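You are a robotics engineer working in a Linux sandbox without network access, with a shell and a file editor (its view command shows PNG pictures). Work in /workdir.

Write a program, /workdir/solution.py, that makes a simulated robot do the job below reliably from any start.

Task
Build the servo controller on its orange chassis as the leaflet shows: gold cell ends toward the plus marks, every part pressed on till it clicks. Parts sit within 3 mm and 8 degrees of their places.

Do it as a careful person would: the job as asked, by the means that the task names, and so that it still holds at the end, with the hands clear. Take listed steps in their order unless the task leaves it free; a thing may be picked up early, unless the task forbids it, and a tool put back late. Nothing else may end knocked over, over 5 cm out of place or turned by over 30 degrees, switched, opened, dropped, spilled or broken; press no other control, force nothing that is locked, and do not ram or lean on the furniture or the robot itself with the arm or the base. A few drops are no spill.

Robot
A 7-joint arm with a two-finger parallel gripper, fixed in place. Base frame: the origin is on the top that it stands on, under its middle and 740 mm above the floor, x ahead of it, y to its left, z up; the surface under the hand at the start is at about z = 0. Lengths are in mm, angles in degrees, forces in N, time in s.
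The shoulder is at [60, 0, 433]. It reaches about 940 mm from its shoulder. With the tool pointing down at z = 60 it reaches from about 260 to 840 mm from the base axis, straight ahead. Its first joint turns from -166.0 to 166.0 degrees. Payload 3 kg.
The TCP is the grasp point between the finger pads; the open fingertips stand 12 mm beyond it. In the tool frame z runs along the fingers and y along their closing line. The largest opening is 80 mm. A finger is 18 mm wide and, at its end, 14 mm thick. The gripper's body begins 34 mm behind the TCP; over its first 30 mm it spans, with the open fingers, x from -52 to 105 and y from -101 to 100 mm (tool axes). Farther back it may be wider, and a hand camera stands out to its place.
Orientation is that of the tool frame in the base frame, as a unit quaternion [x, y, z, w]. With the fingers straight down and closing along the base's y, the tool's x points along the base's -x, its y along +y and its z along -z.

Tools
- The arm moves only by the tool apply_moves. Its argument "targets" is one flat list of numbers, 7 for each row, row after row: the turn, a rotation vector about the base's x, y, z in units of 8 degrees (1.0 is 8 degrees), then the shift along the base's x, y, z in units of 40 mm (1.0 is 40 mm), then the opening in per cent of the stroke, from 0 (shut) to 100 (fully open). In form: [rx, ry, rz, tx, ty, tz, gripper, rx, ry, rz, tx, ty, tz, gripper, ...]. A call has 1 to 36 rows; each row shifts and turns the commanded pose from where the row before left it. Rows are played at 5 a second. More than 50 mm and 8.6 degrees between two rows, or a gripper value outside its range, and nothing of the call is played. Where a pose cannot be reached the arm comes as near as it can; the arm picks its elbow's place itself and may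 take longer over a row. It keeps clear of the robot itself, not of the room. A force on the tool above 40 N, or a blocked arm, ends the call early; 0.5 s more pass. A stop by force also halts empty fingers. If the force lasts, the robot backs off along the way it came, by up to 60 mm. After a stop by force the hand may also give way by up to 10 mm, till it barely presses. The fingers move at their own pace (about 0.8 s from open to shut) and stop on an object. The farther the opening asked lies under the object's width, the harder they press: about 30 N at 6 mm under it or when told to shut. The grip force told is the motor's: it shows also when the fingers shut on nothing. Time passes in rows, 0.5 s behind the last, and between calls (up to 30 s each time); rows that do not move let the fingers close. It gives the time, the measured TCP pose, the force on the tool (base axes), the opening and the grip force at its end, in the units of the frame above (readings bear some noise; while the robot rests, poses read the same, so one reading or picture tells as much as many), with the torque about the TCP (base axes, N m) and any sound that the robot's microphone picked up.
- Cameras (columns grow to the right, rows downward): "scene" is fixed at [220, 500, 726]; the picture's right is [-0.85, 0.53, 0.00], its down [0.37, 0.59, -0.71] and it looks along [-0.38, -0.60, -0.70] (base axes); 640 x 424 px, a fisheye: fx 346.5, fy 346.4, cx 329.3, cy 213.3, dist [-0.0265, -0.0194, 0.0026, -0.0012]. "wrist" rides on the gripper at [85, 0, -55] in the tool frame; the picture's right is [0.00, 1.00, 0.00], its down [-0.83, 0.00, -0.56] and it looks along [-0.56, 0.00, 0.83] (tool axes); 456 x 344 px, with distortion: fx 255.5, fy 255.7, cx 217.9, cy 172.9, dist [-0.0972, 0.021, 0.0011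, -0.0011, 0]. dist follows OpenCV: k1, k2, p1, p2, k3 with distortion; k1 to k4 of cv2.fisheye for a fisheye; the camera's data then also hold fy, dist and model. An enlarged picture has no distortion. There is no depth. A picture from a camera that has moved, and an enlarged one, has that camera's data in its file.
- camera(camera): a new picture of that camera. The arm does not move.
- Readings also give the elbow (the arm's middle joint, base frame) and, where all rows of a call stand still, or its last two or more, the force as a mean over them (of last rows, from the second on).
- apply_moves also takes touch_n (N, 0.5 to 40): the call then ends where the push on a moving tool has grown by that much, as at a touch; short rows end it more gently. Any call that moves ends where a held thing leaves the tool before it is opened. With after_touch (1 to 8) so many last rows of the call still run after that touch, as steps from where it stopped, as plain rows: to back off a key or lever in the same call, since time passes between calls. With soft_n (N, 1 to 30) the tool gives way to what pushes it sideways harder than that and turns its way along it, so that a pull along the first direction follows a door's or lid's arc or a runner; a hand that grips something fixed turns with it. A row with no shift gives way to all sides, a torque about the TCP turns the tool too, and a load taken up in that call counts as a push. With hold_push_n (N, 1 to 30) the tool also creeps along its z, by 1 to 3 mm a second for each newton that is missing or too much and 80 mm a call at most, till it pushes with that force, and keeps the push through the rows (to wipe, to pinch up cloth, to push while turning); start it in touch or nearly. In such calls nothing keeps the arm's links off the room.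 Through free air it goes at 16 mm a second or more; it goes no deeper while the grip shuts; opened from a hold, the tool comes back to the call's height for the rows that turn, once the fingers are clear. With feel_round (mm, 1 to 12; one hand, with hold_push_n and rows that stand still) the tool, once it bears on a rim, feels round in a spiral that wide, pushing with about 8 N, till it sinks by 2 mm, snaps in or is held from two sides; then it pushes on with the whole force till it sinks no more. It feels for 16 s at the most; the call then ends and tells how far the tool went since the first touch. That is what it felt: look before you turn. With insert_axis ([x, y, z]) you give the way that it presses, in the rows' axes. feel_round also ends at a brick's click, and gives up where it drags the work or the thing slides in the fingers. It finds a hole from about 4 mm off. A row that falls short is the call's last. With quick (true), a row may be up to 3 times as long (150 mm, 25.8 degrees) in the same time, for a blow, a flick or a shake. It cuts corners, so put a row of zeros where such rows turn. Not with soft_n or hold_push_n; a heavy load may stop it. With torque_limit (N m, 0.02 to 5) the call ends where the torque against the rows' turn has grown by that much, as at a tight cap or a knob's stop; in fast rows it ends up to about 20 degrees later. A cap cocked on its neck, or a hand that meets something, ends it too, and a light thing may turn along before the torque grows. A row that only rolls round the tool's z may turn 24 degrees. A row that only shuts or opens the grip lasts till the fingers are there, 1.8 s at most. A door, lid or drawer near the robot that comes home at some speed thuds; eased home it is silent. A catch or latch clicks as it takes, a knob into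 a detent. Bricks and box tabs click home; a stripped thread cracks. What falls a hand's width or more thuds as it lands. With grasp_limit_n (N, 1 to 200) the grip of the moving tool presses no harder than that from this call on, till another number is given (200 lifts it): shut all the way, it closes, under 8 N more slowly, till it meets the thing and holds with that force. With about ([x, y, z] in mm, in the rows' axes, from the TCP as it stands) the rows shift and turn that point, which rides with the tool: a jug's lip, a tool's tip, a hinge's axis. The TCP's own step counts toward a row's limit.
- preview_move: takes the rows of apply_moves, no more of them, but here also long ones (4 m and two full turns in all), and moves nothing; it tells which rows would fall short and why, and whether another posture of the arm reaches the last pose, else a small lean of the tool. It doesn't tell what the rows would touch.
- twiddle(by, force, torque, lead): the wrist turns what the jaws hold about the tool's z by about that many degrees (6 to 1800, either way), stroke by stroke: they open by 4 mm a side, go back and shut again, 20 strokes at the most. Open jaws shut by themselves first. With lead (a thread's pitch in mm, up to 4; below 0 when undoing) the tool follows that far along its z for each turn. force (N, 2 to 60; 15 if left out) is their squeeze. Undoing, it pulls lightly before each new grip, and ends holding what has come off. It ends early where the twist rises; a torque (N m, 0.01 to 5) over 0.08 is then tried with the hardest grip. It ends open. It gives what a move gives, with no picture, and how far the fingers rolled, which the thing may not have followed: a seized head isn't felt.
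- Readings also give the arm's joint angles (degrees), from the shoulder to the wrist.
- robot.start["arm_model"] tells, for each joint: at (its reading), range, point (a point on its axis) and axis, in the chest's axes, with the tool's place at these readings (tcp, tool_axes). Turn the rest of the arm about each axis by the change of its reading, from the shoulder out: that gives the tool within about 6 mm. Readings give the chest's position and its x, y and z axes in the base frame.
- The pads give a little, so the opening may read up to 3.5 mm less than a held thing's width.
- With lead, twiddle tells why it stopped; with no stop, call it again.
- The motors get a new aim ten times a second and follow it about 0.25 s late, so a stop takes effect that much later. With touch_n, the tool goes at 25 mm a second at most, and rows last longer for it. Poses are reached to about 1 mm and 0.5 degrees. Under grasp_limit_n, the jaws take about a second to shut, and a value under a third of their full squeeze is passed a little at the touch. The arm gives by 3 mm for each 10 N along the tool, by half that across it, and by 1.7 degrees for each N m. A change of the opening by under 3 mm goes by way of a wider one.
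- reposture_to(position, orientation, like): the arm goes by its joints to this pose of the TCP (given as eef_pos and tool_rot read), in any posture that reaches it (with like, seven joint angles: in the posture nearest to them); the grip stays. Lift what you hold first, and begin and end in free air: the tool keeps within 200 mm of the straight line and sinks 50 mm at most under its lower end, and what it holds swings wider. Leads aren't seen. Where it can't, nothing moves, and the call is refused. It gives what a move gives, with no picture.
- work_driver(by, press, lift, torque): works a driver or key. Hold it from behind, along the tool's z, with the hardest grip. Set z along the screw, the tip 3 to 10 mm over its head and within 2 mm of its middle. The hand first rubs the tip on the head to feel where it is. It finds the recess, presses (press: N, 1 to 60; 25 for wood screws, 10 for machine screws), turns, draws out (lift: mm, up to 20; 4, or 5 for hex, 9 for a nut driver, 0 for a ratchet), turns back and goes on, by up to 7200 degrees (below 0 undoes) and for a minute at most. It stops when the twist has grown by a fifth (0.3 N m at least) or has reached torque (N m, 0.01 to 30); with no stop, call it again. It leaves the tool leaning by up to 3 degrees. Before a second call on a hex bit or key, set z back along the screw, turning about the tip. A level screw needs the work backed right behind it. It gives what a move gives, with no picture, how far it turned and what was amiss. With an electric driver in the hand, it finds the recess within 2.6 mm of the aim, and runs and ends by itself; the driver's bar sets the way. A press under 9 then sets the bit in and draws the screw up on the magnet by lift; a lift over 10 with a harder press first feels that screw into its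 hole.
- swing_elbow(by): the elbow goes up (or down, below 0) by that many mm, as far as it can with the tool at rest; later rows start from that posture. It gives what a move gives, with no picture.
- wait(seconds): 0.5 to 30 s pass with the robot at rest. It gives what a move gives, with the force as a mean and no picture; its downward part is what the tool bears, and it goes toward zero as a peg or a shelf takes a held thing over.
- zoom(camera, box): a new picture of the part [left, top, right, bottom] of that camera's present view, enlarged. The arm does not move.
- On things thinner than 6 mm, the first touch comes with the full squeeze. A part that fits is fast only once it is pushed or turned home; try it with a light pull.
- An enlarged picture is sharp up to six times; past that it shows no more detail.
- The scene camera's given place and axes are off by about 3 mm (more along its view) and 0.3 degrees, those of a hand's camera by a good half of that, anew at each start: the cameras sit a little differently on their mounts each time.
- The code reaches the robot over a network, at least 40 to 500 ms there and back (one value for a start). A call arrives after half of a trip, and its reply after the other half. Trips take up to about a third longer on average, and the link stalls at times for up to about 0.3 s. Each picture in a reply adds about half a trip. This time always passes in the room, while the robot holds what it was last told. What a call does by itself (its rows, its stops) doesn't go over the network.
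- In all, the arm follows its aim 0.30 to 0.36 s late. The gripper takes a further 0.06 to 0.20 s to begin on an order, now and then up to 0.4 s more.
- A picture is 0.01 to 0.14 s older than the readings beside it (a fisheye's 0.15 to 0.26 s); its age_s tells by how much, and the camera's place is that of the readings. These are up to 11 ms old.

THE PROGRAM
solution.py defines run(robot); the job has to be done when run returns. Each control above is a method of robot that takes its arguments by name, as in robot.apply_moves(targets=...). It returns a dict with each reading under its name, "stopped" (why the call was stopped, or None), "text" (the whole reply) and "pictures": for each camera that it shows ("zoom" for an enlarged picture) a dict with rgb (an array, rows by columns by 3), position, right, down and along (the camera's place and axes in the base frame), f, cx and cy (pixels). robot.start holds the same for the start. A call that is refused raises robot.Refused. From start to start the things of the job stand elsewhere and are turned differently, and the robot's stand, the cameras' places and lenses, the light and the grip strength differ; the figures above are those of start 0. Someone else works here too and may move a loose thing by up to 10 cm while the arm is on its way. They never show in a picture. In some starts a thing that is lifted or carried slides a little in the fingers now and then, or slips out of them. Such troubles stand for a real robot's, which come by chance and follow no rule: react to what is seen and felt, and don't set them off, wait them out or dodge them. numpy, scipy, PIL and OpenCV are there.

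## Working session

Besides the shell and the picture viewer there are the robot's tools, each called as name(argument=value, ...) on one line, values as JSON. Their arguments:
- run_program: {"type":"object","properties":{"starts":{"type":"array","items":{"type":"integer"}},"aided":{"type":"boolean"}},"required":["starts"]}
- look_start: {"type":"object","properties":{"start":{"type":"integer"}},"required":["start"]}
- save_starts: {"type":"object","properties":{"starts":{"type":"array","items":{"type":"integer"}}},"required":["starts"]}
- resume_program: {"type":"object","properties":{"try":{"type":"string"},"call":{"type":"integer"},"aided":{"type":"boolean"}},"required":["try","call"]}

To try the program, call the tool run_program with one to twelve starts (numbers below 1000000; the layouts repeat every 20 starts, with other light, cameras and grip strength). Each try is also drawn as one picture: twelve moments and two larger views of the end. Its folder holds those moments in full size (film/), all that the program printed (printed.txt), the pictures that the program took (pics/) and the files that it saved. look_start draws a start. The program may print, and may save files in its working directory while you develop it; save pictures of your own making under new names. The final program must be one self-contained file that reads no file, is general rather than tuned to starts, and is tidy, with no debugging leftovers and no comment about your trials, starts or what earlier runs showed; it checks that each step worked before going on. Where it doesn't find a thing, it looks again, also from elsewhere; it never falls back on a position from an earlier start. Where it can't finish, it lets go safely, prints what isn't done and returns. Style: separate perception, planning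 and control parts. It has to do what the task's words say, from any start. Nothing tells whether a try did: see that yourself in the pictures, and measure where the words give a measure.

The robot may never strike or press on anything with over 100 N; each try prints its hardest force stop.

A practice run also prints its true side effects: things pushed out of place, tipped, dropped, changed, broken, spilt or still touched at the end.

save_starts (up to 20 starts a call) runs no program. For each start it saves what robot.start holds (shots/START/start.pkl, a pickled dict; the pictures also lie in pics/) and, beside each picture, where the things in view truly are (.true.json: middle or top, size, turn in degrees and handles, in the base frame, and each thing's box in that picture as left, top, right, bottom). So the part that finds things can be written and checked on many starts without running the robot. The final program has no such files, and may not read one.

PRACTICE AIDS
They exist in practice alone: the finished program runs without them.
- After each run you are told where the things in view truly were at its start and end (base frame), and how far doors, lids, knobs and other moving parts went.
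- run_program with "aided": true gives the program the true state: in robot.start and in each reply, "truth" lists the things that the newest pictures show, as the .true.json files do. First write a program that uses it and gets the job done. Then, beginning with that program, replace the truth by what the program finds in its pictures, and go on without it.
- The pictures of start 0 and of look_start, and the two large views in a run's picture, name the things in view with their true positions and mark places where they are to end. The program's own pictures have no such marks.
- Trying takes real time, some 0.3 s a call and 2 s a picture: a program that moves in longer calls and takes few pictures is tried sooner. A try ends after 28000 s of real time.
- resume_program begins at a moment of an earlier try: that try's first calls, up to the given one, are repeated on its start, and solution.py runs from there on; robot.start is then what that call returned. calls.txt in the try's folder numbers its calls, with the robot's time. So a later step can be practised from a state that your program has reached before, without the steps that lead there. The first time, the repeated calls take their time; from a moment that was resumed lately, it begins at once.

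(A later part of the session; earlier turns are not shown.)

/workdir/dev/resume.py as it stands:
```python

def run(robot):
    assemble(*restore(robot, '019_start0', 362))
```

```bash
cd /workdir; ls; wc -l src/*; cat build.sh; cat res.sh; cat brief.sh; ls runs | tail -20
```

```text
__pycache__
brief.sh
build.sh
dev
m_scene.png
pics
res.sh
runs
shots
solution.py
src
src_bak1
src_bak2
src_bak3
src_bak4
start0
  139 src/a_geometry.py
   92 src/b_kit.py
  114 src/b_shapes.py
  167 src/c_search.py
  170 src/c_vision.py
  100 src/c_world.py
  186 src/d_arm.py
  276 src/e_plan.py
  123 src/f_control.py
  343 src/g_job.py
 1710 total
#!/bin/bash
cd /workdir/src
F="a_geometry.py b_shapes.py b_kit.py c_vision.py c_search.py c_world.py d_arm.py e_plan.py f_control.py g_job.py"
if [ "$1" = final ]; then cat $F | grep -v '# DEV$' > ../solution.py; else cat $F ../dev/devlog.py $1 > ../solution.py; fi
python -m py_compile ../solution.py
#!/bin/bash
# res.sh folder call
printf "\ndef run(robot):\n    assemble(*restore(robot, '$1', $2))\n" > /workdir/dev/resume.py
/workdir/build.sh ../dev/resume.py
#!/bin/bash
# only the unusual lines of a run
for r in "$@"; do echo "#### $r"; grep -v -E '\]  hover 0\.[6-9]|\]   z .* 0\.[6-9][0-9]?$|\]  seat |plus|REFUSED|\] DEV|call [0-9]+ (None stopped in row [0-9]+: the force on the tool changed|snap )|touch \(0, 0\)|\]   push|\]   sits.* 0\.[6-9][0-9]? |\]   shut.* 0\.[6-9][0-9]? |found .* 0\.[7-9][0-9]? |^  |   hold' runs/$r/printed.txt | cut -c1-${W:-170} | awk '/\] == /{printf "%s%s ", (p?"":""), $3"@"$NF; p=1; next} {if(p)print ""; p=0; print}' | head -${N:-45}; echo; done
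028_start24
028_start25
028_start26
028_start27
028_start28
028_start29
029_start30
029_start31
029_start32
029_start33
029_start34
029_start35
029_start36
029_start37
029_start38
029_start39
030_start33
031_start33
032_start33
033_start33
```

```bash
cd /workdir; cat src/a_geometry.py src/b_shapes.py src/b_kit.py
```

```text
import itertools
import re
from dataclasses import dataclass, field

import cv2
import numpy as np
from scipy.ndimage import map_coordinates
from scipy.sparse.csgraph import dijkstra
from scipy.spatial.transform import Rotation

inv = np.linalg.inv
norm = np.linalg.norm
UP = np.array([0.0, 0.0, 1.0])
CHANCE = np.random.default_rng(0)
CUBE = np.array(list(itertools.product((1, -1), repeat=3)))


class Trouble(Exception):
    """A step did not work; the text says why."""


# ======================================================================================
# Geometry. Lengths are in mm, angles in degrees, poses are 4 x 4 matrices.
# ======================================================================================

def pose(p=(0, 0, 0), yaw=0.0, pitch=0.0, roll=0.0):
    """A pose, or as many as the arguments hold."""
    angles = np.stack(np.broadcast_arrays(yaw, pitch, roll), -1)
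    T = np.zeros((*np.broadcast_shapes(np.shape(p)[:-1], angles.shape[:-1]), 4, 4))
    T[..., :3, :3] = Rotation.from_euler('ZYX', angles, degrees=True).as_matrix()
    T[..., :3, 3], T[..., 3, 3] = p, 1
    return T


def twist(step):
    """The pose made of a shift (step[:3]) and a rotation vector (step[3:])."""
    T = pose(step[:3])
    T[:3, :3] = Rotation.from_rotvec(step[3:], degrees=True).as_matrix()
    return T


def downward(p, yaw=0.0, pitch=0.0, roll=0.0):
    """A tool pose that points down; at yaw 0 it closes along y, with the camera toward -x."""
    return pose(p, yaw, 180 + pitch, roll)


def shifted(T, x=0.0, y=0.0, z=0.0):
    return pose((x, y, z)) @ T


def carry(T, points):
    return np.asarray(points, float) @ T[:3, :3].T + T[:3, 3]


def heading(T):
    return float(np.degrees(np.arctan2(T[1, 0], T[0, 0])))


def turn_between(A, B):
    """The rotation vector, in base axes, that turns A into B."""
    return Rotation.from_matrix(B[:3, :3] @ A[:3, :3].T).as_rotvec(degrees=True)


def apart(A, B):
    return norm(A[:3, 3] - B[:3, 3])


def unit(v):
    return v / np.maximum(norm(v, axis=-1, keepdims=True), 1e-9)


def dot(a, b):
    return (a * b).sum(-1)


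def disc(centre, radius):
    return [(centre[0] + radius * np.cos(a), centre[1] + radius * np.sin(a)) for a in np.radians(np.arange(0, 360, 30))]


class Boxes:
    """A set of oriented boxes: frames (n, 4, 4) and half sizes (n, 3)."""

    def __init__(self, frames=(), halves=()):
        self.frames = np.array(frames, float).reshape(-1, 4, 4)
        self.halves = np.array(halves, float).reshape(-1, 3)

    @classmethod
    def spanning(cls, *spans):
        """Boxes along the axes, each given as (x0, x1, y0, y1, z0, z1)."""
        spans = np.array(spans, float).reshape(-1, 3, 2)
        return cls([pose(middle) for middle in spans.mean(2)], abs(np.diff(spans))[..., 0] / 2)

    def __add__(self, other):
        return Boxes([*self.frames, *other.frames], [*self.halves, *other.halves])

    def at(self, T):
        return Boxes(T @ self.frames, self.halves)

    def around(self, point, radius):
        near = norm(np.maximum(abs(self.local(point[None])[0]) - self.halves, 0), axis=1) < radius
        return Boxes(self.frames[near], self.halves[near])

    def local(self, points):
        """Points (n, 3) in the frame of each box, (n, boxes, 3)."""
        axes = self.frames[:, :3, :3]
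        origins = np.einsum('bi,bij->bj', self.frames[:, :3, 3], axes)
        return (points @ axes.transpose(1, 0, 2).reshape(3, -1)).reshape(len(points), len(axes), 3) - origins

    def distance(self, points, cap=150.0):
        """From points (..., 3) to the nearest box, up to the cap."""
        flat = np.reshape(points, (-1, 3))
        middles, spans = self.frames[:, :3, 3], dot(abs(self.frames[:, :3, :3]), self.halves[:, None]) + cap
        near = ((middles - spans < flat.max(0)) & (middles + spans > flat.min(0))).all(1)
        out = np.maximum(abs(Boxes(self.frames[near], self.halves[near]).local(flat)) - self.halves[near], 0)
        return np.sqrt(np.einsum('nbi,nbi->nb', out, out).min(1, initial=cap ** 2)).reshape(np.shape(points)[:-1])

    def hide(self, points, eye, slack=0.0):
        """Whether a box, grown by the slack, lies between each point and the eye."""
        start = self.local(np.reshape(points, (-1, 3)))
        way = self.local(eye[None]) - start + 1e-9
        low, high = ((side * (self.halves + slack) - start) / way for side in (-1, 1))
        return (np.maximum(low, high).min(-1, initial=1) > np.minimum(low, high).max(-1, initial=0)).any(1)

    def gap(self, poses, other, cap=60.0):
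        """For each pose of these boxes, their gap to the other boxes, by separating axes."""
        frames = np.reshape(poses, (-1, 1, 4, 4)) @ self.frames
        offsets = other.frames[:, :3, 3] - frames[:, :, None, :3, 3]
        out = abs(other.local(frames[..., :3, 3].reshape(-1, 3))).reshape(offsets.shape) - other.halves
        n, a, b = np.nonzero(norm(np.maximum(out, 0), axis=-1) < norm(self.halves, axis=1)[:, None] + cap)
        mine, theirs = frames[n, a, :3, :3], other.frames[b, :3, :3]
        rows, other_rows = mine.transpose(0, 2, 1), theirs.transpose(0, 2, 1)
        crossed = np.cross(rows[:, :, None], other_rows[:, None]).reshape(-1, 9, 3)
        axes = np.concatenate([rows, other_rows, unit(crossed)], 1)
        apartness = (abs(dot(axes, offsets[n, a, b, None])) - dot(abs(axes @ mine), self.halves[a, None])
                     - dot(abs(axes @ theirs), other.halves[b, None]))
        apartness[norm(axes, axis=-1) < 0.5] = -1e4
        gaps = np.full(len(frames), float(cap))
        np.minimum.at(gaps, n, apartness.max(1, initial=-1e4))
        return gaps


# ======================================================================================
# What the kit looks like, and where the leaflet puts each part
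# ======================================================================================

WOOD, ORANGE, RED, PURPLE, BLUE, GREEN, YELLOW, DARK, LIGHT, MUDDY = (1 << bit for bit in range(10))
GREY = DARK | LIGHT


@dataclass
class Solid:
    """A convex prism of one colour. The edges of a detail count only in the last passes of a fit."""
    outline: np.ndarray
    low: float
    high: float
    colour: int
    detail: bool = False
    frame: np.ndarray = field(default_factory=pose)

    @property
    def round(self):
        return len(self.outline) > 4

    def box(self):
        (x0, y0), (x1, y1) = self.outline.min(0), self.outline.max(0)
        return Boxes.spanning((x0, x1, y0, y1, self.low, self.high)).at(self.frame)


def block(x, y, length, width, low, high, colour, detail=False, frame=pose()):
    corners = np.array([(-1, -1), (1, -1), (1, 1), (-1, 1)]) * (length / 2, width / 2) + (x, y)
    return Solid(corners, low, high, colour, detail, frame)


def rod(x, y, diameter, low, high, colour, detail=False, frame=pose()):
    angles = np.linspace(0, 2 * np.pi, 32, endpoint=False)
    return Solid(np.c_[np.cos(angles), np.sin(angles)] * diameter / 2 + (x, y), low, high, colour, detail, frame)


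def socket(x, length, width, low, high, wall=2.0):
    return ([block(x + s * (length - wall) / 2, 0, wall, width, low, high, DARK, True) for s in (1, -1)]
            + [block(x, s * (width - wall) / 2, length - wall, wall, low, high, DARK, True) for s in (1, -1)])


class Shape:
    """Solids, sampled along their edges and over their faces, so that they can be matched to a picture.

    The colour gives the shape away; it looks the same after a turn by its period, or after any if that is 0. It can be held
    by its handle, which is a slice of its solids; the pads must then cover some of the core.
    """

    def __init__(self, colour, period, spacing, solids, handle=slice(None)):
        self.colour, self.period, self.solids = colour, period, solids
        self.boxes = sum((solid.box() for solid in solids), Boxes())
        edges, faces, corners, planes, self.first_planes = [], [], [], [], []
        for index, solid in enumerate(solids):
            sides = len(solid.outline)
            low, high = (carry(solid.frame, np.c_[solid.outline, [z] * sides]) for z in (solid.low, solid.high))
            up, following = solid.frame[:3, 2], np.roll(np.arange(sides), -1)
            normals = unit(np.cross(low[following] - low, up))
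            self.first_planes.append(len(planes))
            planes.extend(np.c_[[*normals, up, -up], [*dot(normals, low), up @ high[0], -up @ low[0]]])
            thin = solid.high - solid.low < 0.3
            for i, j in enumerate(following):
                lines = [(high[i], high[j], normals[i], up, False)]
                if not thin:
                    lines += [(low[i], low[j], normals[i], -up, False), (low[j], high[j], normals[i], normals[j], solid.round)]
                    if not solid.round or i % 4 == 0:
                        faces += [(*p, *normals[i], solid.colour) for p in
                                  self.over(low[i], low[j] - low[i], high[i] - low[i], 1.6 * spacing)]
                for a, b, first, second, smooth in lines:
                    count = max(int(norm(b - a) / spacing), 1)
                    if smooth or not solid.round or i % max(int(spacing / norm(b - a)), 1) == 0:
                        edges += [(*(a + (b - a) * (k + 0.5) / count), *unit(b - a), *first, *second, smooth, solid.detail, index)
                                  for k in range(count)]
            for rim, normal in ((high, up), (low, -up)):
                a, b, d = rim[0], rim[sides // 4], rim[3 * sides // 4]
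                faces += [(*p, *normal, solid.colour) for p in self.over(a, b - a, d - a, 1.6 * spacing)]
            corners.append(np.vstack([low, high]))
        self.edge_table, self.corners, self.planes = np.array(edges), np.vstack(corners), np.array(planes)
        self.face_table = CHANCE.permutation(faces)
        self.middle = (self.corners.min(0) + self.corners.max(0)) / 2
        self.size = np.ptp(self.corners, axis=0)
        self.bounds = Boxes([pose(self.middle)], [self.size / 2])
        self.handle = np.vstack(corners[handle])
        self.handle_middle, half = (self.handle.min(0) + self.handle.max(0)) / 2, np.ptp(self.handle, axis=0) / 2
        self.axis = solids[0].frame[:3, 2] if solids[0].round else None
        self.core = Boxes([pose(self.handle_middle)], [(half - 2) * (1 if self.axis is None else abs(self.axis))])

    @staticmethod
    def over(corner, first, second, spacing):
        shares = [(np.arange(n) + 0.5) / n for n in (max(round(norm(side) / spacing), 1) for side in (first, second))]
        return [corner + a * first + b * second for a, b in itertools.product(*shares)]

    def unhidden(self, points, eye):
        """Whether no solid lies between each point and the eye."""
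        slope = unit(eye - points) @ self.planes[:, :3].T
        at = (self.planes[:, 3] - 0.03 - points @ self.planes[:, :3].T) / np.where(abs(slope) < 1e-9, 1e-9, slope)
        enters = np.maximum.reduceat(np.where(slope < 0, at, 0), self.first_planes, axis=1)
        leaves = np.minimum.reduceat(np.where(slope >= 0, at, 1e4), self.first_planes, axis=1)
        return ~(leaves > np.maximum(enters, 0)).any(1)

    def edges(self, eye, details=True):
        """Rows (point, direction, ...) of the edge samples that an eye in the shape's frame can see."""
        table = self.edge_table
        first, second = (dot(eye - table[:, :3], table[:, k:k + 3]) > 0 for k in (6, 9))
        table = table[np.where(table[:, 12] > 0, first ^ second, first | second) & (details | (table[:, 13] == 0))]
        return table[self.unhidden(table[:, :3], eye)]

    def faces(self, eye):
        """Points on the faces that the eye can see, their colours, and how squarely each is seen."""
        table = self.face_table[dot(unit(eye - self.face_table[:, :3]), self.face_table[:, 3:6]) > 0.15]
        table = table[self.unhidden(table[:, :3], eye)]
        return table[:, :3], table[:, 6].astype(int), dot(unit(eye - table[:, :3]), table[:, 3:6])


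PLATE_TOP, BOARD_TOP, HOOD_TOP, REST_TOP, FOOT = 23.0, 9.0, 40.0, 4.0, 6.0
BOARD_Y, SHAFT_X = 24.0, 67.0
HOLDER_X, HOLDER_Y, HOLDER_TOP, CELL_BED = 52.0, -32.0, 39.5, 26.5
PLUS_X, PLUS_Y = 26.0, -50.0
SOCKETS = {'display module': (-60, 25, 29), 'driver module': (-29, 20, 31), 'relay': (-3, 17.7, 21.8),
           'fuse': (19, 12.4, 21.8), 'terminal block': (41.3, 15.3, 24.3)}
ALONG_X = pose((0, 0, 9), pitch=90)


def holder(x):
    return ([block(x + s * 34.8, HOLDER_Y, 2.4, 20, PLATE_TOP, HOLDER_TOP, DARK, True) for s in (1, -1)]
            + [block(x + s * 22, HOLDER_Y + t * 11.1, 5.5, 2.5, PLATE_TOP, 36.4, DARK, True) for s in (1, -1) for t in (1, -1)]
            + [block(x, HOLDER_Y, 67, 12, PLATE_TOP, CELL_BED, DARK)])


CHASSIS = Shape(ORANGE, 360, 5, [
    block(0, -3.6, 240, 155, 0, 18.4, GREY), block(0, 0, 204, 124, 20, PLATE_TOP, ORANGE), *holder(-HOLDER_X), *holder(HOLDER_X),
    rod(0, HOLDER_Y, 17.5, PLATE_TOP, 28.3, DARK | ORANGE, True)])
BOARD = Shape(GREEN, 360, 4, [
    block(0, 0, 159.6, 55.6, 0, 8, GREY), block(0, 0, 158.8, 54.8, 8, BOARD_TOP, GREEN),
    block(SHAFT_X, 0, 12, 12, BOARD_TOP, 18, GREY), rod(SHAFT_X, 0, 6, 18, 51, GREY | WOOD | GREEN, True),
    *[wall for x, length, width in SOCKETS.values() for wall in socket(x, length, width, BOARD_TOP, 14)]], handle=slice(2))
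DISPLAY = Shape(DARK, 180, 2, [
    block(0, 0, 20, 24, 0, FOOT, DARK), block(0, 0, 26, 29.6, FOOT, 7.6, BLUE | DARK, True),
    block(0, 0, 25, 27.8, 7.6, 16.4, GREY | WOOD), block(0, 0, 22, 24, 16.6, 16.7, DARK)])
DRIVER = Shape(RED, 180, 2, [
    block(0, 0, 15, 26, 0, FOOT, DARK), block(0, 0, 20, 31.8, FOOT, 7.6, RED),
    *[block(0, s * 13.6, 10, 2.6, 7.6, 9.8, DARK, True) for s in (1, -1)], block(0, 0, 13.4, 22, 7.6, 20.8, GREY | WOOD)])
RELAY = Shape(BLUE, 180, 1.5, [block(0, 0, 13, 17, 0, FOOT, DARK), block(0, 0, 15, 19, FOOT, 21, BLUE)])
FUSE = Shape(YELLOW, 180, 1.5, [block(0, 0, 7.5, 17, 0, FOOT, DARK), block(0, 0, 9, 19.8, FOOT, 19, YELLOW)])
TERMINAL = Shape(GREEN, 180, 1.5, [
    block(0, 0, 10.6, 19.6, 0, FOOT, DARK), block(0, 0, 12.8, 21.8, FOOT, 19, GREEN),
    *[rod(0, y, 3.6, 19.2, 19.4, GREY | GREEN, True) for y in (-7.5, -2.5, 2.5, 7.5)]])
BUZZER = Shape(DARK, 0, 1.5, [
    rod(0, 0, 11.5, 0, FOOT, DARK), rod(0, 0, 15.9, FOOT, 17.8, DARK), rod(0, 0, 3, 18, 18.1, GREY, True)])
KNOB = Shape(DARK, 0, 1.5, [rod(0, 0, 17.9, 0, 15.6, DARK), rod(0, 0, 13.2, 16.7, 16.8, LIGHT | WOOD)])
CELL = Shape(PURPLE, 360, 2, [
    rod(0, 0, 18, -31.8, 20.6, PURPLE, frame=ALONG_X), rod(0, 0, 18, 20.6, 31.6, YELLOW | ORANGE, frame=ALONG_X)])
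HOOD = Shape(ORANGE, 360, 5, [
    block(0, 0, 204, 124, 0, HOOD_TOP, ORANGE), block(0, -5, 53, 14, HOOD_TOP, 58, ORANGE, True),
    block(-13, 25, 130, 38, HOOD_TOP, 40.1, ~0), block(0, -41.8, 76, 12.6, HOOD_TOP, 40.1, GREY),
    rod(SHAFT_X, BOARD_Y, 9.2, HOOD_TOP, 40.1, ~0, True)], handle=slice(1, 2))
CELL_REST = Shape(GREY, 180, 4, [
    block(0, 0, 56, 84, 0, REST_TOP, GREY | PURPLE),
    *[block(x, y, 6, 2.5, REST_TOP, 13.5, GREY | PURPLE, True) for x in (-22, 22) for y in (-35, -13, 13, 35)]])

# The leaflet's frame lies in the middle of its front edge; the sheet leans back from there.
LEAFLET_WIDTH = 420.0
LEAFLET = Boxes.spanning((-216, 216, -5, 95, 0, 300)).at(pose(roll=-27))


@dataclass(eq=False)
class Part:
    """A part of the kit.

    It is held with the fingertips at its tip, or aside from there along its x axis, closing along its y axis turned by across.
    It is let go at the drop above its seat and then pressed on at its top, with no more than the push.
    """
    name: str
    shape: Shape
    seat: np.ndarray = None
    tip: tuple = None
    width: float = None
    top: tuple = None
    push: float = 6.0
    drop: float = 2.5
    across: float = 0.0
    asides: tuple = (0,)
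    place: np.ndarray = None
    last_seen: np.ndarray = None
    fitted: bool = False


def kit():
    """The parts, in the leaflet's order."""
    def module(name, shape, tip, width):
        seat = pose((SOCKETS[name][0], BOARD_Y, PLATE_TOP + BOARD_TOP + 1))
        return Part(name, shape, seat, (0, 0, tip), width, (0, 0, shape.size[2]))

    def cell(name, x):
        return Part(name, CELL, pose((x, HOLDER_Y, CELL_BED + 1.5)), (0.6, 0, 8.5), 65, (0, 0, 18), push=18, drop=6.5, across=90)

    return [Part('main board', BOARD, pose((0, BOARD_Y, PLATE_TOP)), (0, 0, 2), 56, (8, 23, BOARD_TOP), push=12,
                 asides=(0, 14, -14, 45, -45, 54, -54)),
            module('display module', DISPLAY, 9, 28), module('driver module', DRIVER, 11, 22),
            module('relay', RELAY, 8, 19), module('fuse', FUSE, 8, 20), module('terminal block', TERMINAL, 8, 22),
            Part('buzzer', BUZZER, pose((0, HOLDER_Y, PLATE_TOP)), (0, 0, 13), 16, (0, 0, 18), push=12, drop=4),
            cell('first cell', -HOLDER_X), cell('second cell', HOLDER_X),
            Part('hood', HOOD, pose((0, 0, PLATE_TOP)), (0, -5, 42.5), 14, (0, -5, 58), push=12),
            Part('knob', KNOB, pose((SHAFT_X, BOARD_Y, 65)), (0, 0, 4), 18, (0, 0, 16.8))]
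```

```bash
cd /workdir; cat src/c_vision.py src/c_search.py
```

```text
# ======================================================================================
# Perception: pictures, and matching shapes to them
# ======================================================================================

# Coloured classes as (direction, tolerance, least strength) in the plane of log(red / green), log(blue / green).
HUES = {ORANGE: (-42, 22, 0.62), RED: (-4, 19, 0.5), PURPLE: (58, 24, 0.3), BLUE: (132, 28, 0.3),
        GREEN: (-146, 30, 0.22), YELLOW: (-80, 16, 0.75)}
WOOD_CHROMA = np.array([0.19, -0.32])
LEVEL_MOVES, ALL_MOVES = (0, 1, 5), (0, 1, 2, 3, 4, 5)


def colour_classes(rgb):
    level = cv2.GaussianBlur(rgb.astype(np.float32), (0, 0), 0.6) + 6
    a, b = np.log(level[..., 0] / level[..., 1]), np.log(level[..., 2] / level[..., 1])
    strength, direction, value = np.hypot(a, b), np.degrees(np.arctan2(b, a)), level.max(-1)
    woodiness = (a * WOOD_CHROMA[0] + b * WOOD_CHROMA[1]) / (WOOD_CHROMA @ WOOD_CHROMA)
    wood = (woodiness > 0.58) & (woodiness < 1.8) & (abs(direction + 58) < 17)
    usual = np.median(value[wood]) if wood.mean() > 0.03 else 140.0
    classes = np.where(wood & (value > 0.3 * usual), WOOD, 0)
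    for colour, (hue, tolerance, least) in HUES.items():
        classes |= colour * ((abs((direction - hue + 180) % 360 - 180) < tolerance) & (strength > least) & (value > 0.22 * usual))
    neutral = strength < 0.24
    classes |= DARK * ((neutral & (value < 0.66 * usual)) | ((strength < 0.6) & (value < 0.36 * usual)))
    classes |= LIGHT * (neutral & (value > 0.56 * usual) & ~wood)
    return np.where(classes > 0, classes, MUDDY)


class View:
    """A picture of the hand's camera, taken with the tool at this pose and the camera at this pose in the tool's frame."""

    def __init__(self, picture, tool, mount, opening):
        self.rgb, self.tool, self.camera = np.asarray(picture['rgb']), tool, tool @ mount
        self.height, self.width = self.rgb.shape[:2]
        self.focal = np.array([picture['f'], picture.get('fy', picture['f'])])
        self.centre = np.array([picture['cx'], picture['cy']]) - 0.5
        self.distortion = np.array(picture.get('dist', np.zeros(5)), float)
        self.classes = colour_classes(self.rgb)
        self.blurs = {}
        self.clear = ~self.covered(fingers(opening).at(tool), 1.0)

    def covered(self, boxes, slack):
        """The pixels that these boxes, grown by the slack, cover."""
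        mask = np.zeros((self.height, self.width), np.uint8)
        for frame, half in zip(boxes.frames, boxes.halves):
            pixels = self.project(carry(frame, CUBE * (half + slack)))
            cv2.fillConvexPoly(mask, cv2.convexHull(np.clip(pixels, -2e4, 2e4).astype(np.int32)), 1)
        return mask > 0

    def distort(self, xy):
        k1, k2, p1, p2, k3 = self.distortion
        x, y, r2 = xy[..., 0], xy[..., 1], np.minimum(dot(xy, xy), 2.0)
        tangential = np.stack([2 * p1 * x * y + p2 * (r2 + 2 * x * x), p1 * (r2 + 2 * y * y) + 2 * p2 * x * y], -1)
        return xy * (1 + r2 * (k1 + r2 * (k2 + r2 * k3)))[..., None] + tangential

    def project(self, points, camera=None):
        local = carry(inv(self.camera if camera is None else camera), points)
        return self.distort(np.clip(local[..., :2] / np.maximum(local[..., 2:], 1.0), -30, 30)) * self.focal + self.centre

    def on_level(self, pixels, z):
        """Where the rays of these pixels meet the level z."""
        xy = seen = (np.asarray(pixels, float) - self.centre) / self.focal
        for _ in range(8):
            xy = xy + seen - self.distort(xy)
        rays = np.concatenate([xy, np.ones_like(xy[..., :1])], -1) @ self.camera[:3, :3].T
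        return self.camera[:3, 3] + rays * (z - self.camera[2, 3]) / np.minimum(rays[..., 2:], -0.05)

    def pixels_per_mm(self, point):
        return self.focal[0] / max(carry(inv(self.camera), point)[2], 1.0)

    def shows(self, pixels, border=1):
        inside = ((pixels >= border) & (pixels <= np.array([self.width, self.height]) - 1 - border)).all(-1)
        return inside & self.lookup(self.clear, pixels)

    def lookup(self, image, pixels):
        return image[np.clip(np.rint(pixels[..., 1]), 0, self.height - 1).astype(int),
                     np.clip(np.rint(pixels[..., 0]), 0, self.width - 1).astype(int)]

    def profiles(self, pixels, blur):
        """The picture's colours at these pixels, blurred, on a scale that suits dark and bright places alike."""
        if blur not in self.blurs:
            self.blurs[blur] = cv2.GaussianBlur(np.sqrt(self.rgb.astype(np.float32) + 8), (0, 0), blur)
        at = [pixels[..., 1], pixels[..., 0]]
        return np.stack([map_coordinates(self.blurs[blur][..., k], at, order=1, mode='nearest') for k in range(3)], -1)

    def eye(self, T):
        return carry(inv(T), self.camera[:3, 3])


@dataclass
class EdgeMatch:
    """Edge samples of a shape, and the edges of one picture that were found across them."""
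    view: View
    rows: np.ndarray
    targets: np.ndarray
    normals: np.ndarray
    weights: np.ndarray

    def misses(self, T, camera=None):
        return dot(self.view.project(carry(T, self.rows[:, :3]), camera) - self.targets, self.normals)


def match_edges(view, shape, T, reach):
    """Look across each visible edge, up to reach mm either way, for the picture's sharpest change."""
    scale = view.pixels_per_mm(carry(T, shape.middle))
    rows = shape.edges(view.eye(T), details=reach < 1.7 and scale > 1.2)
    rows = rows[view.shows(view.project(carry(T, rows[:, :3])), 3)]
    pixels = view.project(carry(T, rows[:, :3]))
    normals = unit(view.project(carry(T, rows[:, :3] + rows[:, 3:6])) - pixels) @ [[0, 1], [-1, 0]]
    span = max(reach * scale, 2.0)
    step = max(span / 14, 0.5)
    offsets = np.arange(-np.ceil(span / step) - 1, np.ceil(span / step) + 1.5) * step
    blur = 0.7 if step < 0.9 else 1.5 if step < 2 else 3.0
    colours = view.profiles(pixels[:, None] + offsets[:, None] * normals[:, None], blur)
    change = norm(colours[:, 2:] - colours[:, :-2], axis=-1) / (2 * step) * max(blur, 1.0)
    peak = (change[:, 1:-1] >= change[:, 2:]) & (change[:, 1:-1] >= change[:, :-2])
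    merit = peak * np.minimum(change[:, 1:-1], 0.7 + 0.3 * change[:, 1:-1]) * np.exp(-(offsets[2:-2] / span) ** 2)
    best, each = merit.argmax(1) + 1, np.arange(len(rows))
    before, at, after = (change[each, best + k] for k in (-1, 0, 1))
    found = offsets[best + 1] + step * np.clip(0.5 * (after - before) / np.maximum(2 * at - before - after, 1e-6), -1, 1)
    weights = np.clip((at - 0.1) / 0.5, 0, 1) * (merit.max(1, initial=0) > 0)
    return EdgeMatch(view, rows, pixels + found[:, None] * normals, normals, weights)


def robust_solve(misses, weights, spread, stiffness):
    """The parameters that make misses(parameters) small, with outliers played down; stiffness holds them near 0."""
    x = np.zeros(len(stiffness))
    now = misses(x)
    slopes = np.stack([(misses(step) - now) / 0.01 for step in 0.01 * np.eye(len(x))], -1)
    for widen in (4, 2, 1.4, 1, 1, 1):
        w = weights / (1 + ((now + slopes @ x) / (spread * widen)) ** 2) ** 2
        x = -np.linalg.solve((slopes.T * w) @ slopes + np.diag(stiffness), (slopes.T * w) @ now)
    return x


def moved_by(T, shape, moves, amounts, axes):
    """T after small moves about the shape's middle; moves 0 to 2 shift along these axes, 3 to 5 turn round them."""
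    step, pivot = np.zeros(6), pose(carry(T, shape.middle))
    step[list(moves)], pivot[:3, :3] = amounts, axes
    return pivot @ twist(step) @ inv(pivot) @ T


def refine(shape, T, views, reaches, moves=LEVEL_MOVES, axes=np.eye(3)):
    """Move a shape until its edges lie on those of the pictures."""
    for reach in reaches:
        matches = [match_edges(view, shape, T, reach) for view in views]
        spread = np.concatenate([np.full(len(m.rows), max(0.3 * reach * m.view.pixels_per_mm(carry(T, shape.middle)), 0.7))
                                 for m in matches])
        amounts = robust_solve(lambda x: np.concatenate([m.misses(moved_by(T, shape, moves, x, axes)) for m in matches]),
                               np.concatenate([m.weights for m in matches]), spread, np.full(len(moves), 0.5))
        T = moved_by(T, shape, moves, amounts, axes)
    return T


def calibrate(shape, T, views, mount):
    """The pose of a fixed shape and the camera's pose on the hand, from pictures taken from all round, near and far."""
    for reach in (10, 8, 6, 5, 4, 3, 1.6, 1.2, 0.8, 0.6):
        matches = [match_edges(view, shape, T, reach) for view in views]
        moves = (0, 1, 2, 5)

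        def misses(x):
            moved = moved_by(T, shape, moves, x[6:], np.eye(3))
            return np.concatenate([m.misses(moved, m.view.camera @ twist(x[:6])) for m in matches])

        x = robust_solve(misses, np.concatenate([m.weights for m in matches]), max(0.6 * reach, 0.6), np.full(10, 0.5))
        T, mount = moved_by(T, shape, moves, x[6:], np.eye(3)), mount @ twist(x[:6])
        for view in views:
            view.camera = view.tool @ mount
    return T, mount


# ======================================================================================
# Perception: finding things
# ======================================================================================

SURE, GOOD, LIKELY = 0.78, 0.68, 0.6


def blobs(view, shape, colour=None, but=Boxes()):
    """The places where the picture has a patch, of the shape's colour or the given one, about as large as the shape."""
    patches = ((view.classes & (colour or shape.colour)) > 0) & view.clear & ~view.covered(but, 2.0)
    joint = max(int(min(shape.size) * view.focal[0] / view.camera[2, 3] / 2), 1) if shape is DRIVER else 1
    patches = cv2.morphologyEx(patches.astype(np.uint8), cv2.MORPH_CLOSE, np.ones((joint, joint)))
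    _, _, stats, centres = cv2.connectedComponentsWithStats(patches)
    spots = view.on_level(centres[1:], shape.middle[2])
    areas = stats[1:, cv2.CC_STAT_AREA] / np.array([view.pixels_per_mm(spot) ** 2 for spot in spots])
    shares = areas / np.prod(np.sort(shape.size)[1:])
    return spots[(shares > (0.04 if shape is DRIVER else 0.15)) & (shares < 4) & (stats[1:, cv2.CC_STAT_AREA] >= 5)]


def on_wood(view, shape, spot):
    """Whether the picture shows the bench's wood round a shape at this spot."""
    rings = np.array([disc(spot, shape.size.max() / 2 + gap) for gap in (14, 30)]).reshape(-1, 2)
    pixels = view.project(np.c_[rings, np.zeros(len(rings))])
    return ((view.lookup(view.classes, pixels) & WOOD) > 0)[view.shows(pixels)].sum() >= 7


def colour_match(view, shape, T, shifts=np.zeros((1, 3)), most=1000):
    """For each shift of T, from 0 to 1: the faces have their colours, and the shape's own colour ends at its outline."""
    points, colours, squareness = shape.faces(view.eye(T))
    centre = carry(T, shape.middle)
    weights, agreement = np.zeros(len(shifts)), np.zeros(len(shifts))
    for colour in np.unique(colours):
        group = np.nonzero(colours == colour)[0]
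        weight, group = squareness[group].sum() ** 0.4, group[:most]
        pixels = view.project(carry(T, points[group]) + shifts[:, None])
        shown = view.shows(pixels) * squareness[group] * weight / squareness[group].sum()
        weights += shown.sum(1)
        agreement += (shown * ((view.lookup(view.classes, pixels) & colour) > 0)).sum(1)
    around = outline(view, shape, T, 2 + 0.02 * shape.size.max() * view.pixels_per_mm(centre))
    around = around + (view.project(centre + shifts) - view.project(centre))[:, None]
    shown = view.shows(around)
    spill = (shown & ((view.lookup(view.classes, around) & shape.colour) > 0)).sum(1) / np.maximum(shown.sum(1), 1)
    in_sight = view.shows(view.project(carry(T, points[:30]) + shifts[:, None])).mean(1)
    return agreement / np.maximum(weights, 1e-6) * (1 - 0.6 * spill) * np.minimum(2 * in_sight, 1)


def outline(view, shape, T, gap):
    """Pixels all round the shape's picture, gap pixels outside it."""
    hull = cv2.convexHull(view.project(carry(T, shape.corners)).astype(np.float32))[:, 0]
    sides = np.roll(hull, -1, 0) - hull
    ends = np.cumsum(norm(sides, axis=1))
    along = (np.arange(40) + 0.5) / 40 * ends[-1]
    side = np.searchsorted(ends, along)
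    way = unit(sides[side])
    return hull[side] + sides[side] - way * (ends[side] - along)[:, None] + gap * way @ [[0, -1], [1, 0]]


def edge_match(view, shape, T):
    """The share of the shape's edges that the picture shows in their place."""
    match = match_edges(view, shape, T, 1.5)
    tolerance = max(0.45 * view.pixels_per_mm(carry(T, shape.middle)), 0.8)
    return float((np.minimum(2 * match.weights, 1) * np.exp(-(match.misses(T) / tolerance) ** 4)).sum() / max(len(match.rows), 20))


def likeness(view, shape, T):
    """From 0 to 1, how well the picture shows the shape at T."""
    return float(np.sqrt(colour_match(view, shape, T)[0] * edge_match(view, shape, T)))


def best_shifts(view, shape, T, yaws, step, count):
    """For each turn of T about the upright, the shift on a grid that suits the colours best, as (score, pose); best first."""
    shifts = step * np.array([(x, y, 0) for x in range(-count, count + 1) for y in range(-count, count + 1)])
    shifts = shifts[norm(shifts, axis=1).argsort()]
    guesses = []
    for yaw in yaws:
        turned = moved_by(T, shape, (5,), (yaw,), np.eye(3))
        scores = colour_match(view, shape, turned, shifts, 40 if count > 3 else 200)
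        guesses.append((scores.max(), shifted(turned, *shifts[scores.argmax()])))
    return sorted(guesses, key=lambda guess: -guess[0])


def locate(view, shape, spot, rests=(pose(),)):
    """The likeness and the pose of the shape's best fit near a spot, resting in one of the given ways."""
    step, guesses = shape.size.max() / 16, []
    for rest in rests:
        period = shape.period if abs(rest[2, 2]) > 0.9 else 360
        T = shifted(rest, *(spot - carry(rest, shape.middle))[:2])
        guesses += best_shifts(view, shape, T, np.arange(0, max(period, 1), 12), step, 4)
    guesses.sort(key=lambda guess: -guess[0])
    tried, best = [], (0.0, None)
    for score, T in guesses:
        if len(tried) == 3 + len(rests) or score < max(0.75 * guesses[0][0], 0.3):
            break
        if all(norm(turn_between(T, other)) > 30 for other in tried):
            tried.append(T)
            for finer in (2, 5):
                T = best_shifts(view, shape, T, np.array([0, -6, 6, -12, 12]) / finer, step / finer, 2)[0][1]
            T = refine(shape, T, [view], (3, 2, 1.5, 1.2, 0.8, 0.6))
            best = max(best, (likeness(view, shape, T), T), key=lambda fit: fit[0])
    return best


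@dataclass(eq=False)
class Sighting:
    score: float
    shape: Shape
    place: np.ndarray

    def clashes(self, other):
        """Whether both cannot be true, as one lies within the other. A cell may lie on its rest."""
        return ({self.shape, other.shape} != {CELL, CELL_REST} and apart(self.place, other.place) < 250
                and self.shape.bounds.gap(self.place, other.shape.bounds.at(other.place))[0] < -5)


class Search:
    """Collects, picture by picture, sightings of some parts among things that are known."""

    def __init__(self, parts, assembly, known):
        self.parts, self.assembly, self.known, self.sightings, self.tried = parts, assembly, known, [], []

    def leads(self, view):
        """(shape, spot) for each patch of a wide picture that deserves a closer look."""
        for shape in sorted({part.shape for part in self.parts}, key=lambda shape: -shape.size.prod()):
            for spot in [*blobs(view, shape, but=self.assembly), *blobs(view, shape, ~WOOD, self.assembly)]:
                sure = [s for s in self.sightings if s.score > (LIKELY if s.shape.size.max() > 100 else SURE)]
                taken = sum((s.shape.bounds.at(s.place) for s in sure if {s.shape, shape} != {CELL, CELL_REST}), self.known)
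                if (sum(s.shape is shape and s.score > SURE for s in sure) < sum(part.shape is shape for part in self.parts)
                        and norm(spot - SHOULDER) < 950 and on_wood(view, shape, spot)
                        and not taken.hide(spot, view.camera[:3, 3], -2)[0]
                        and not any(tried is shape and norm(spot - at) < 0.4 * shape.size.max() and (seen is view or score < 0.4)
                                    for tried, at, seen, score in self.tried)):
                    self.tried.append([shape, spot, view, 0.0])
                    yield shape, spot

    def judge(self, view, shape, spot):
        """Follow up the last lead in an enlarged picture."""
        patches = [at for at in blobs(view, shape, but=self.assembly) if norm(at - spot) < 0.7 * shape.size.max()]
        score, place = locate(view, shape, np.mean(patches, axis=0)) if patches else (0.0, None)
        self.tried[-1][3] = score
        if score > 0.4:
            new = Sighting(score, shape, place)
            if not any(old.score >= score and old.clashes(new) for old in self.sightings):
                self.sightings = [old for old in self.sightings if not old.clashes(new)] + [new]

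    def best(self, least):
        """Pairs of a part and the best sighting of its shape that scores at least this much."""
        left = sorted((s for s in self.sightings if s.score >= least), key=lambda sighting: -sighting.score)
        for part in self.parts:
            sighting = next((s for s in left if s.shape is part.shape), None)
            if sighting is not None:
                left.remove(sighting)
                yield part, sighting


def plus_end(views, chassis, holder_x):
    """1 or -1: the way along the chassis's x in which the white plus mark lies from the middle of a cell holder."""
    patch = np.array([(x, y, PLATE_TOP) for x in range(-5, 6) for y in range(-4, 5)])
    paleness = {1: [], -1: []}
    for view, end in itertools.product(views, paleness):
        pixels = view.project(carry(chassis, patch + (holder_x + end * PLUS_X, PLUS_Y, 0)))
        if view.shows(pixels).all():
            green = view.lookup(view.rgb[..., 1], pixels)
            paleness[end].append(np.percentile(green, 92) - np.percentile(green, 45))
    log('plus', {k: np.round(v) for k, v in paleness.items()})  # DEV
    return max(paleness, key=lambda end: np.median(paleness[end] or 0))
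```

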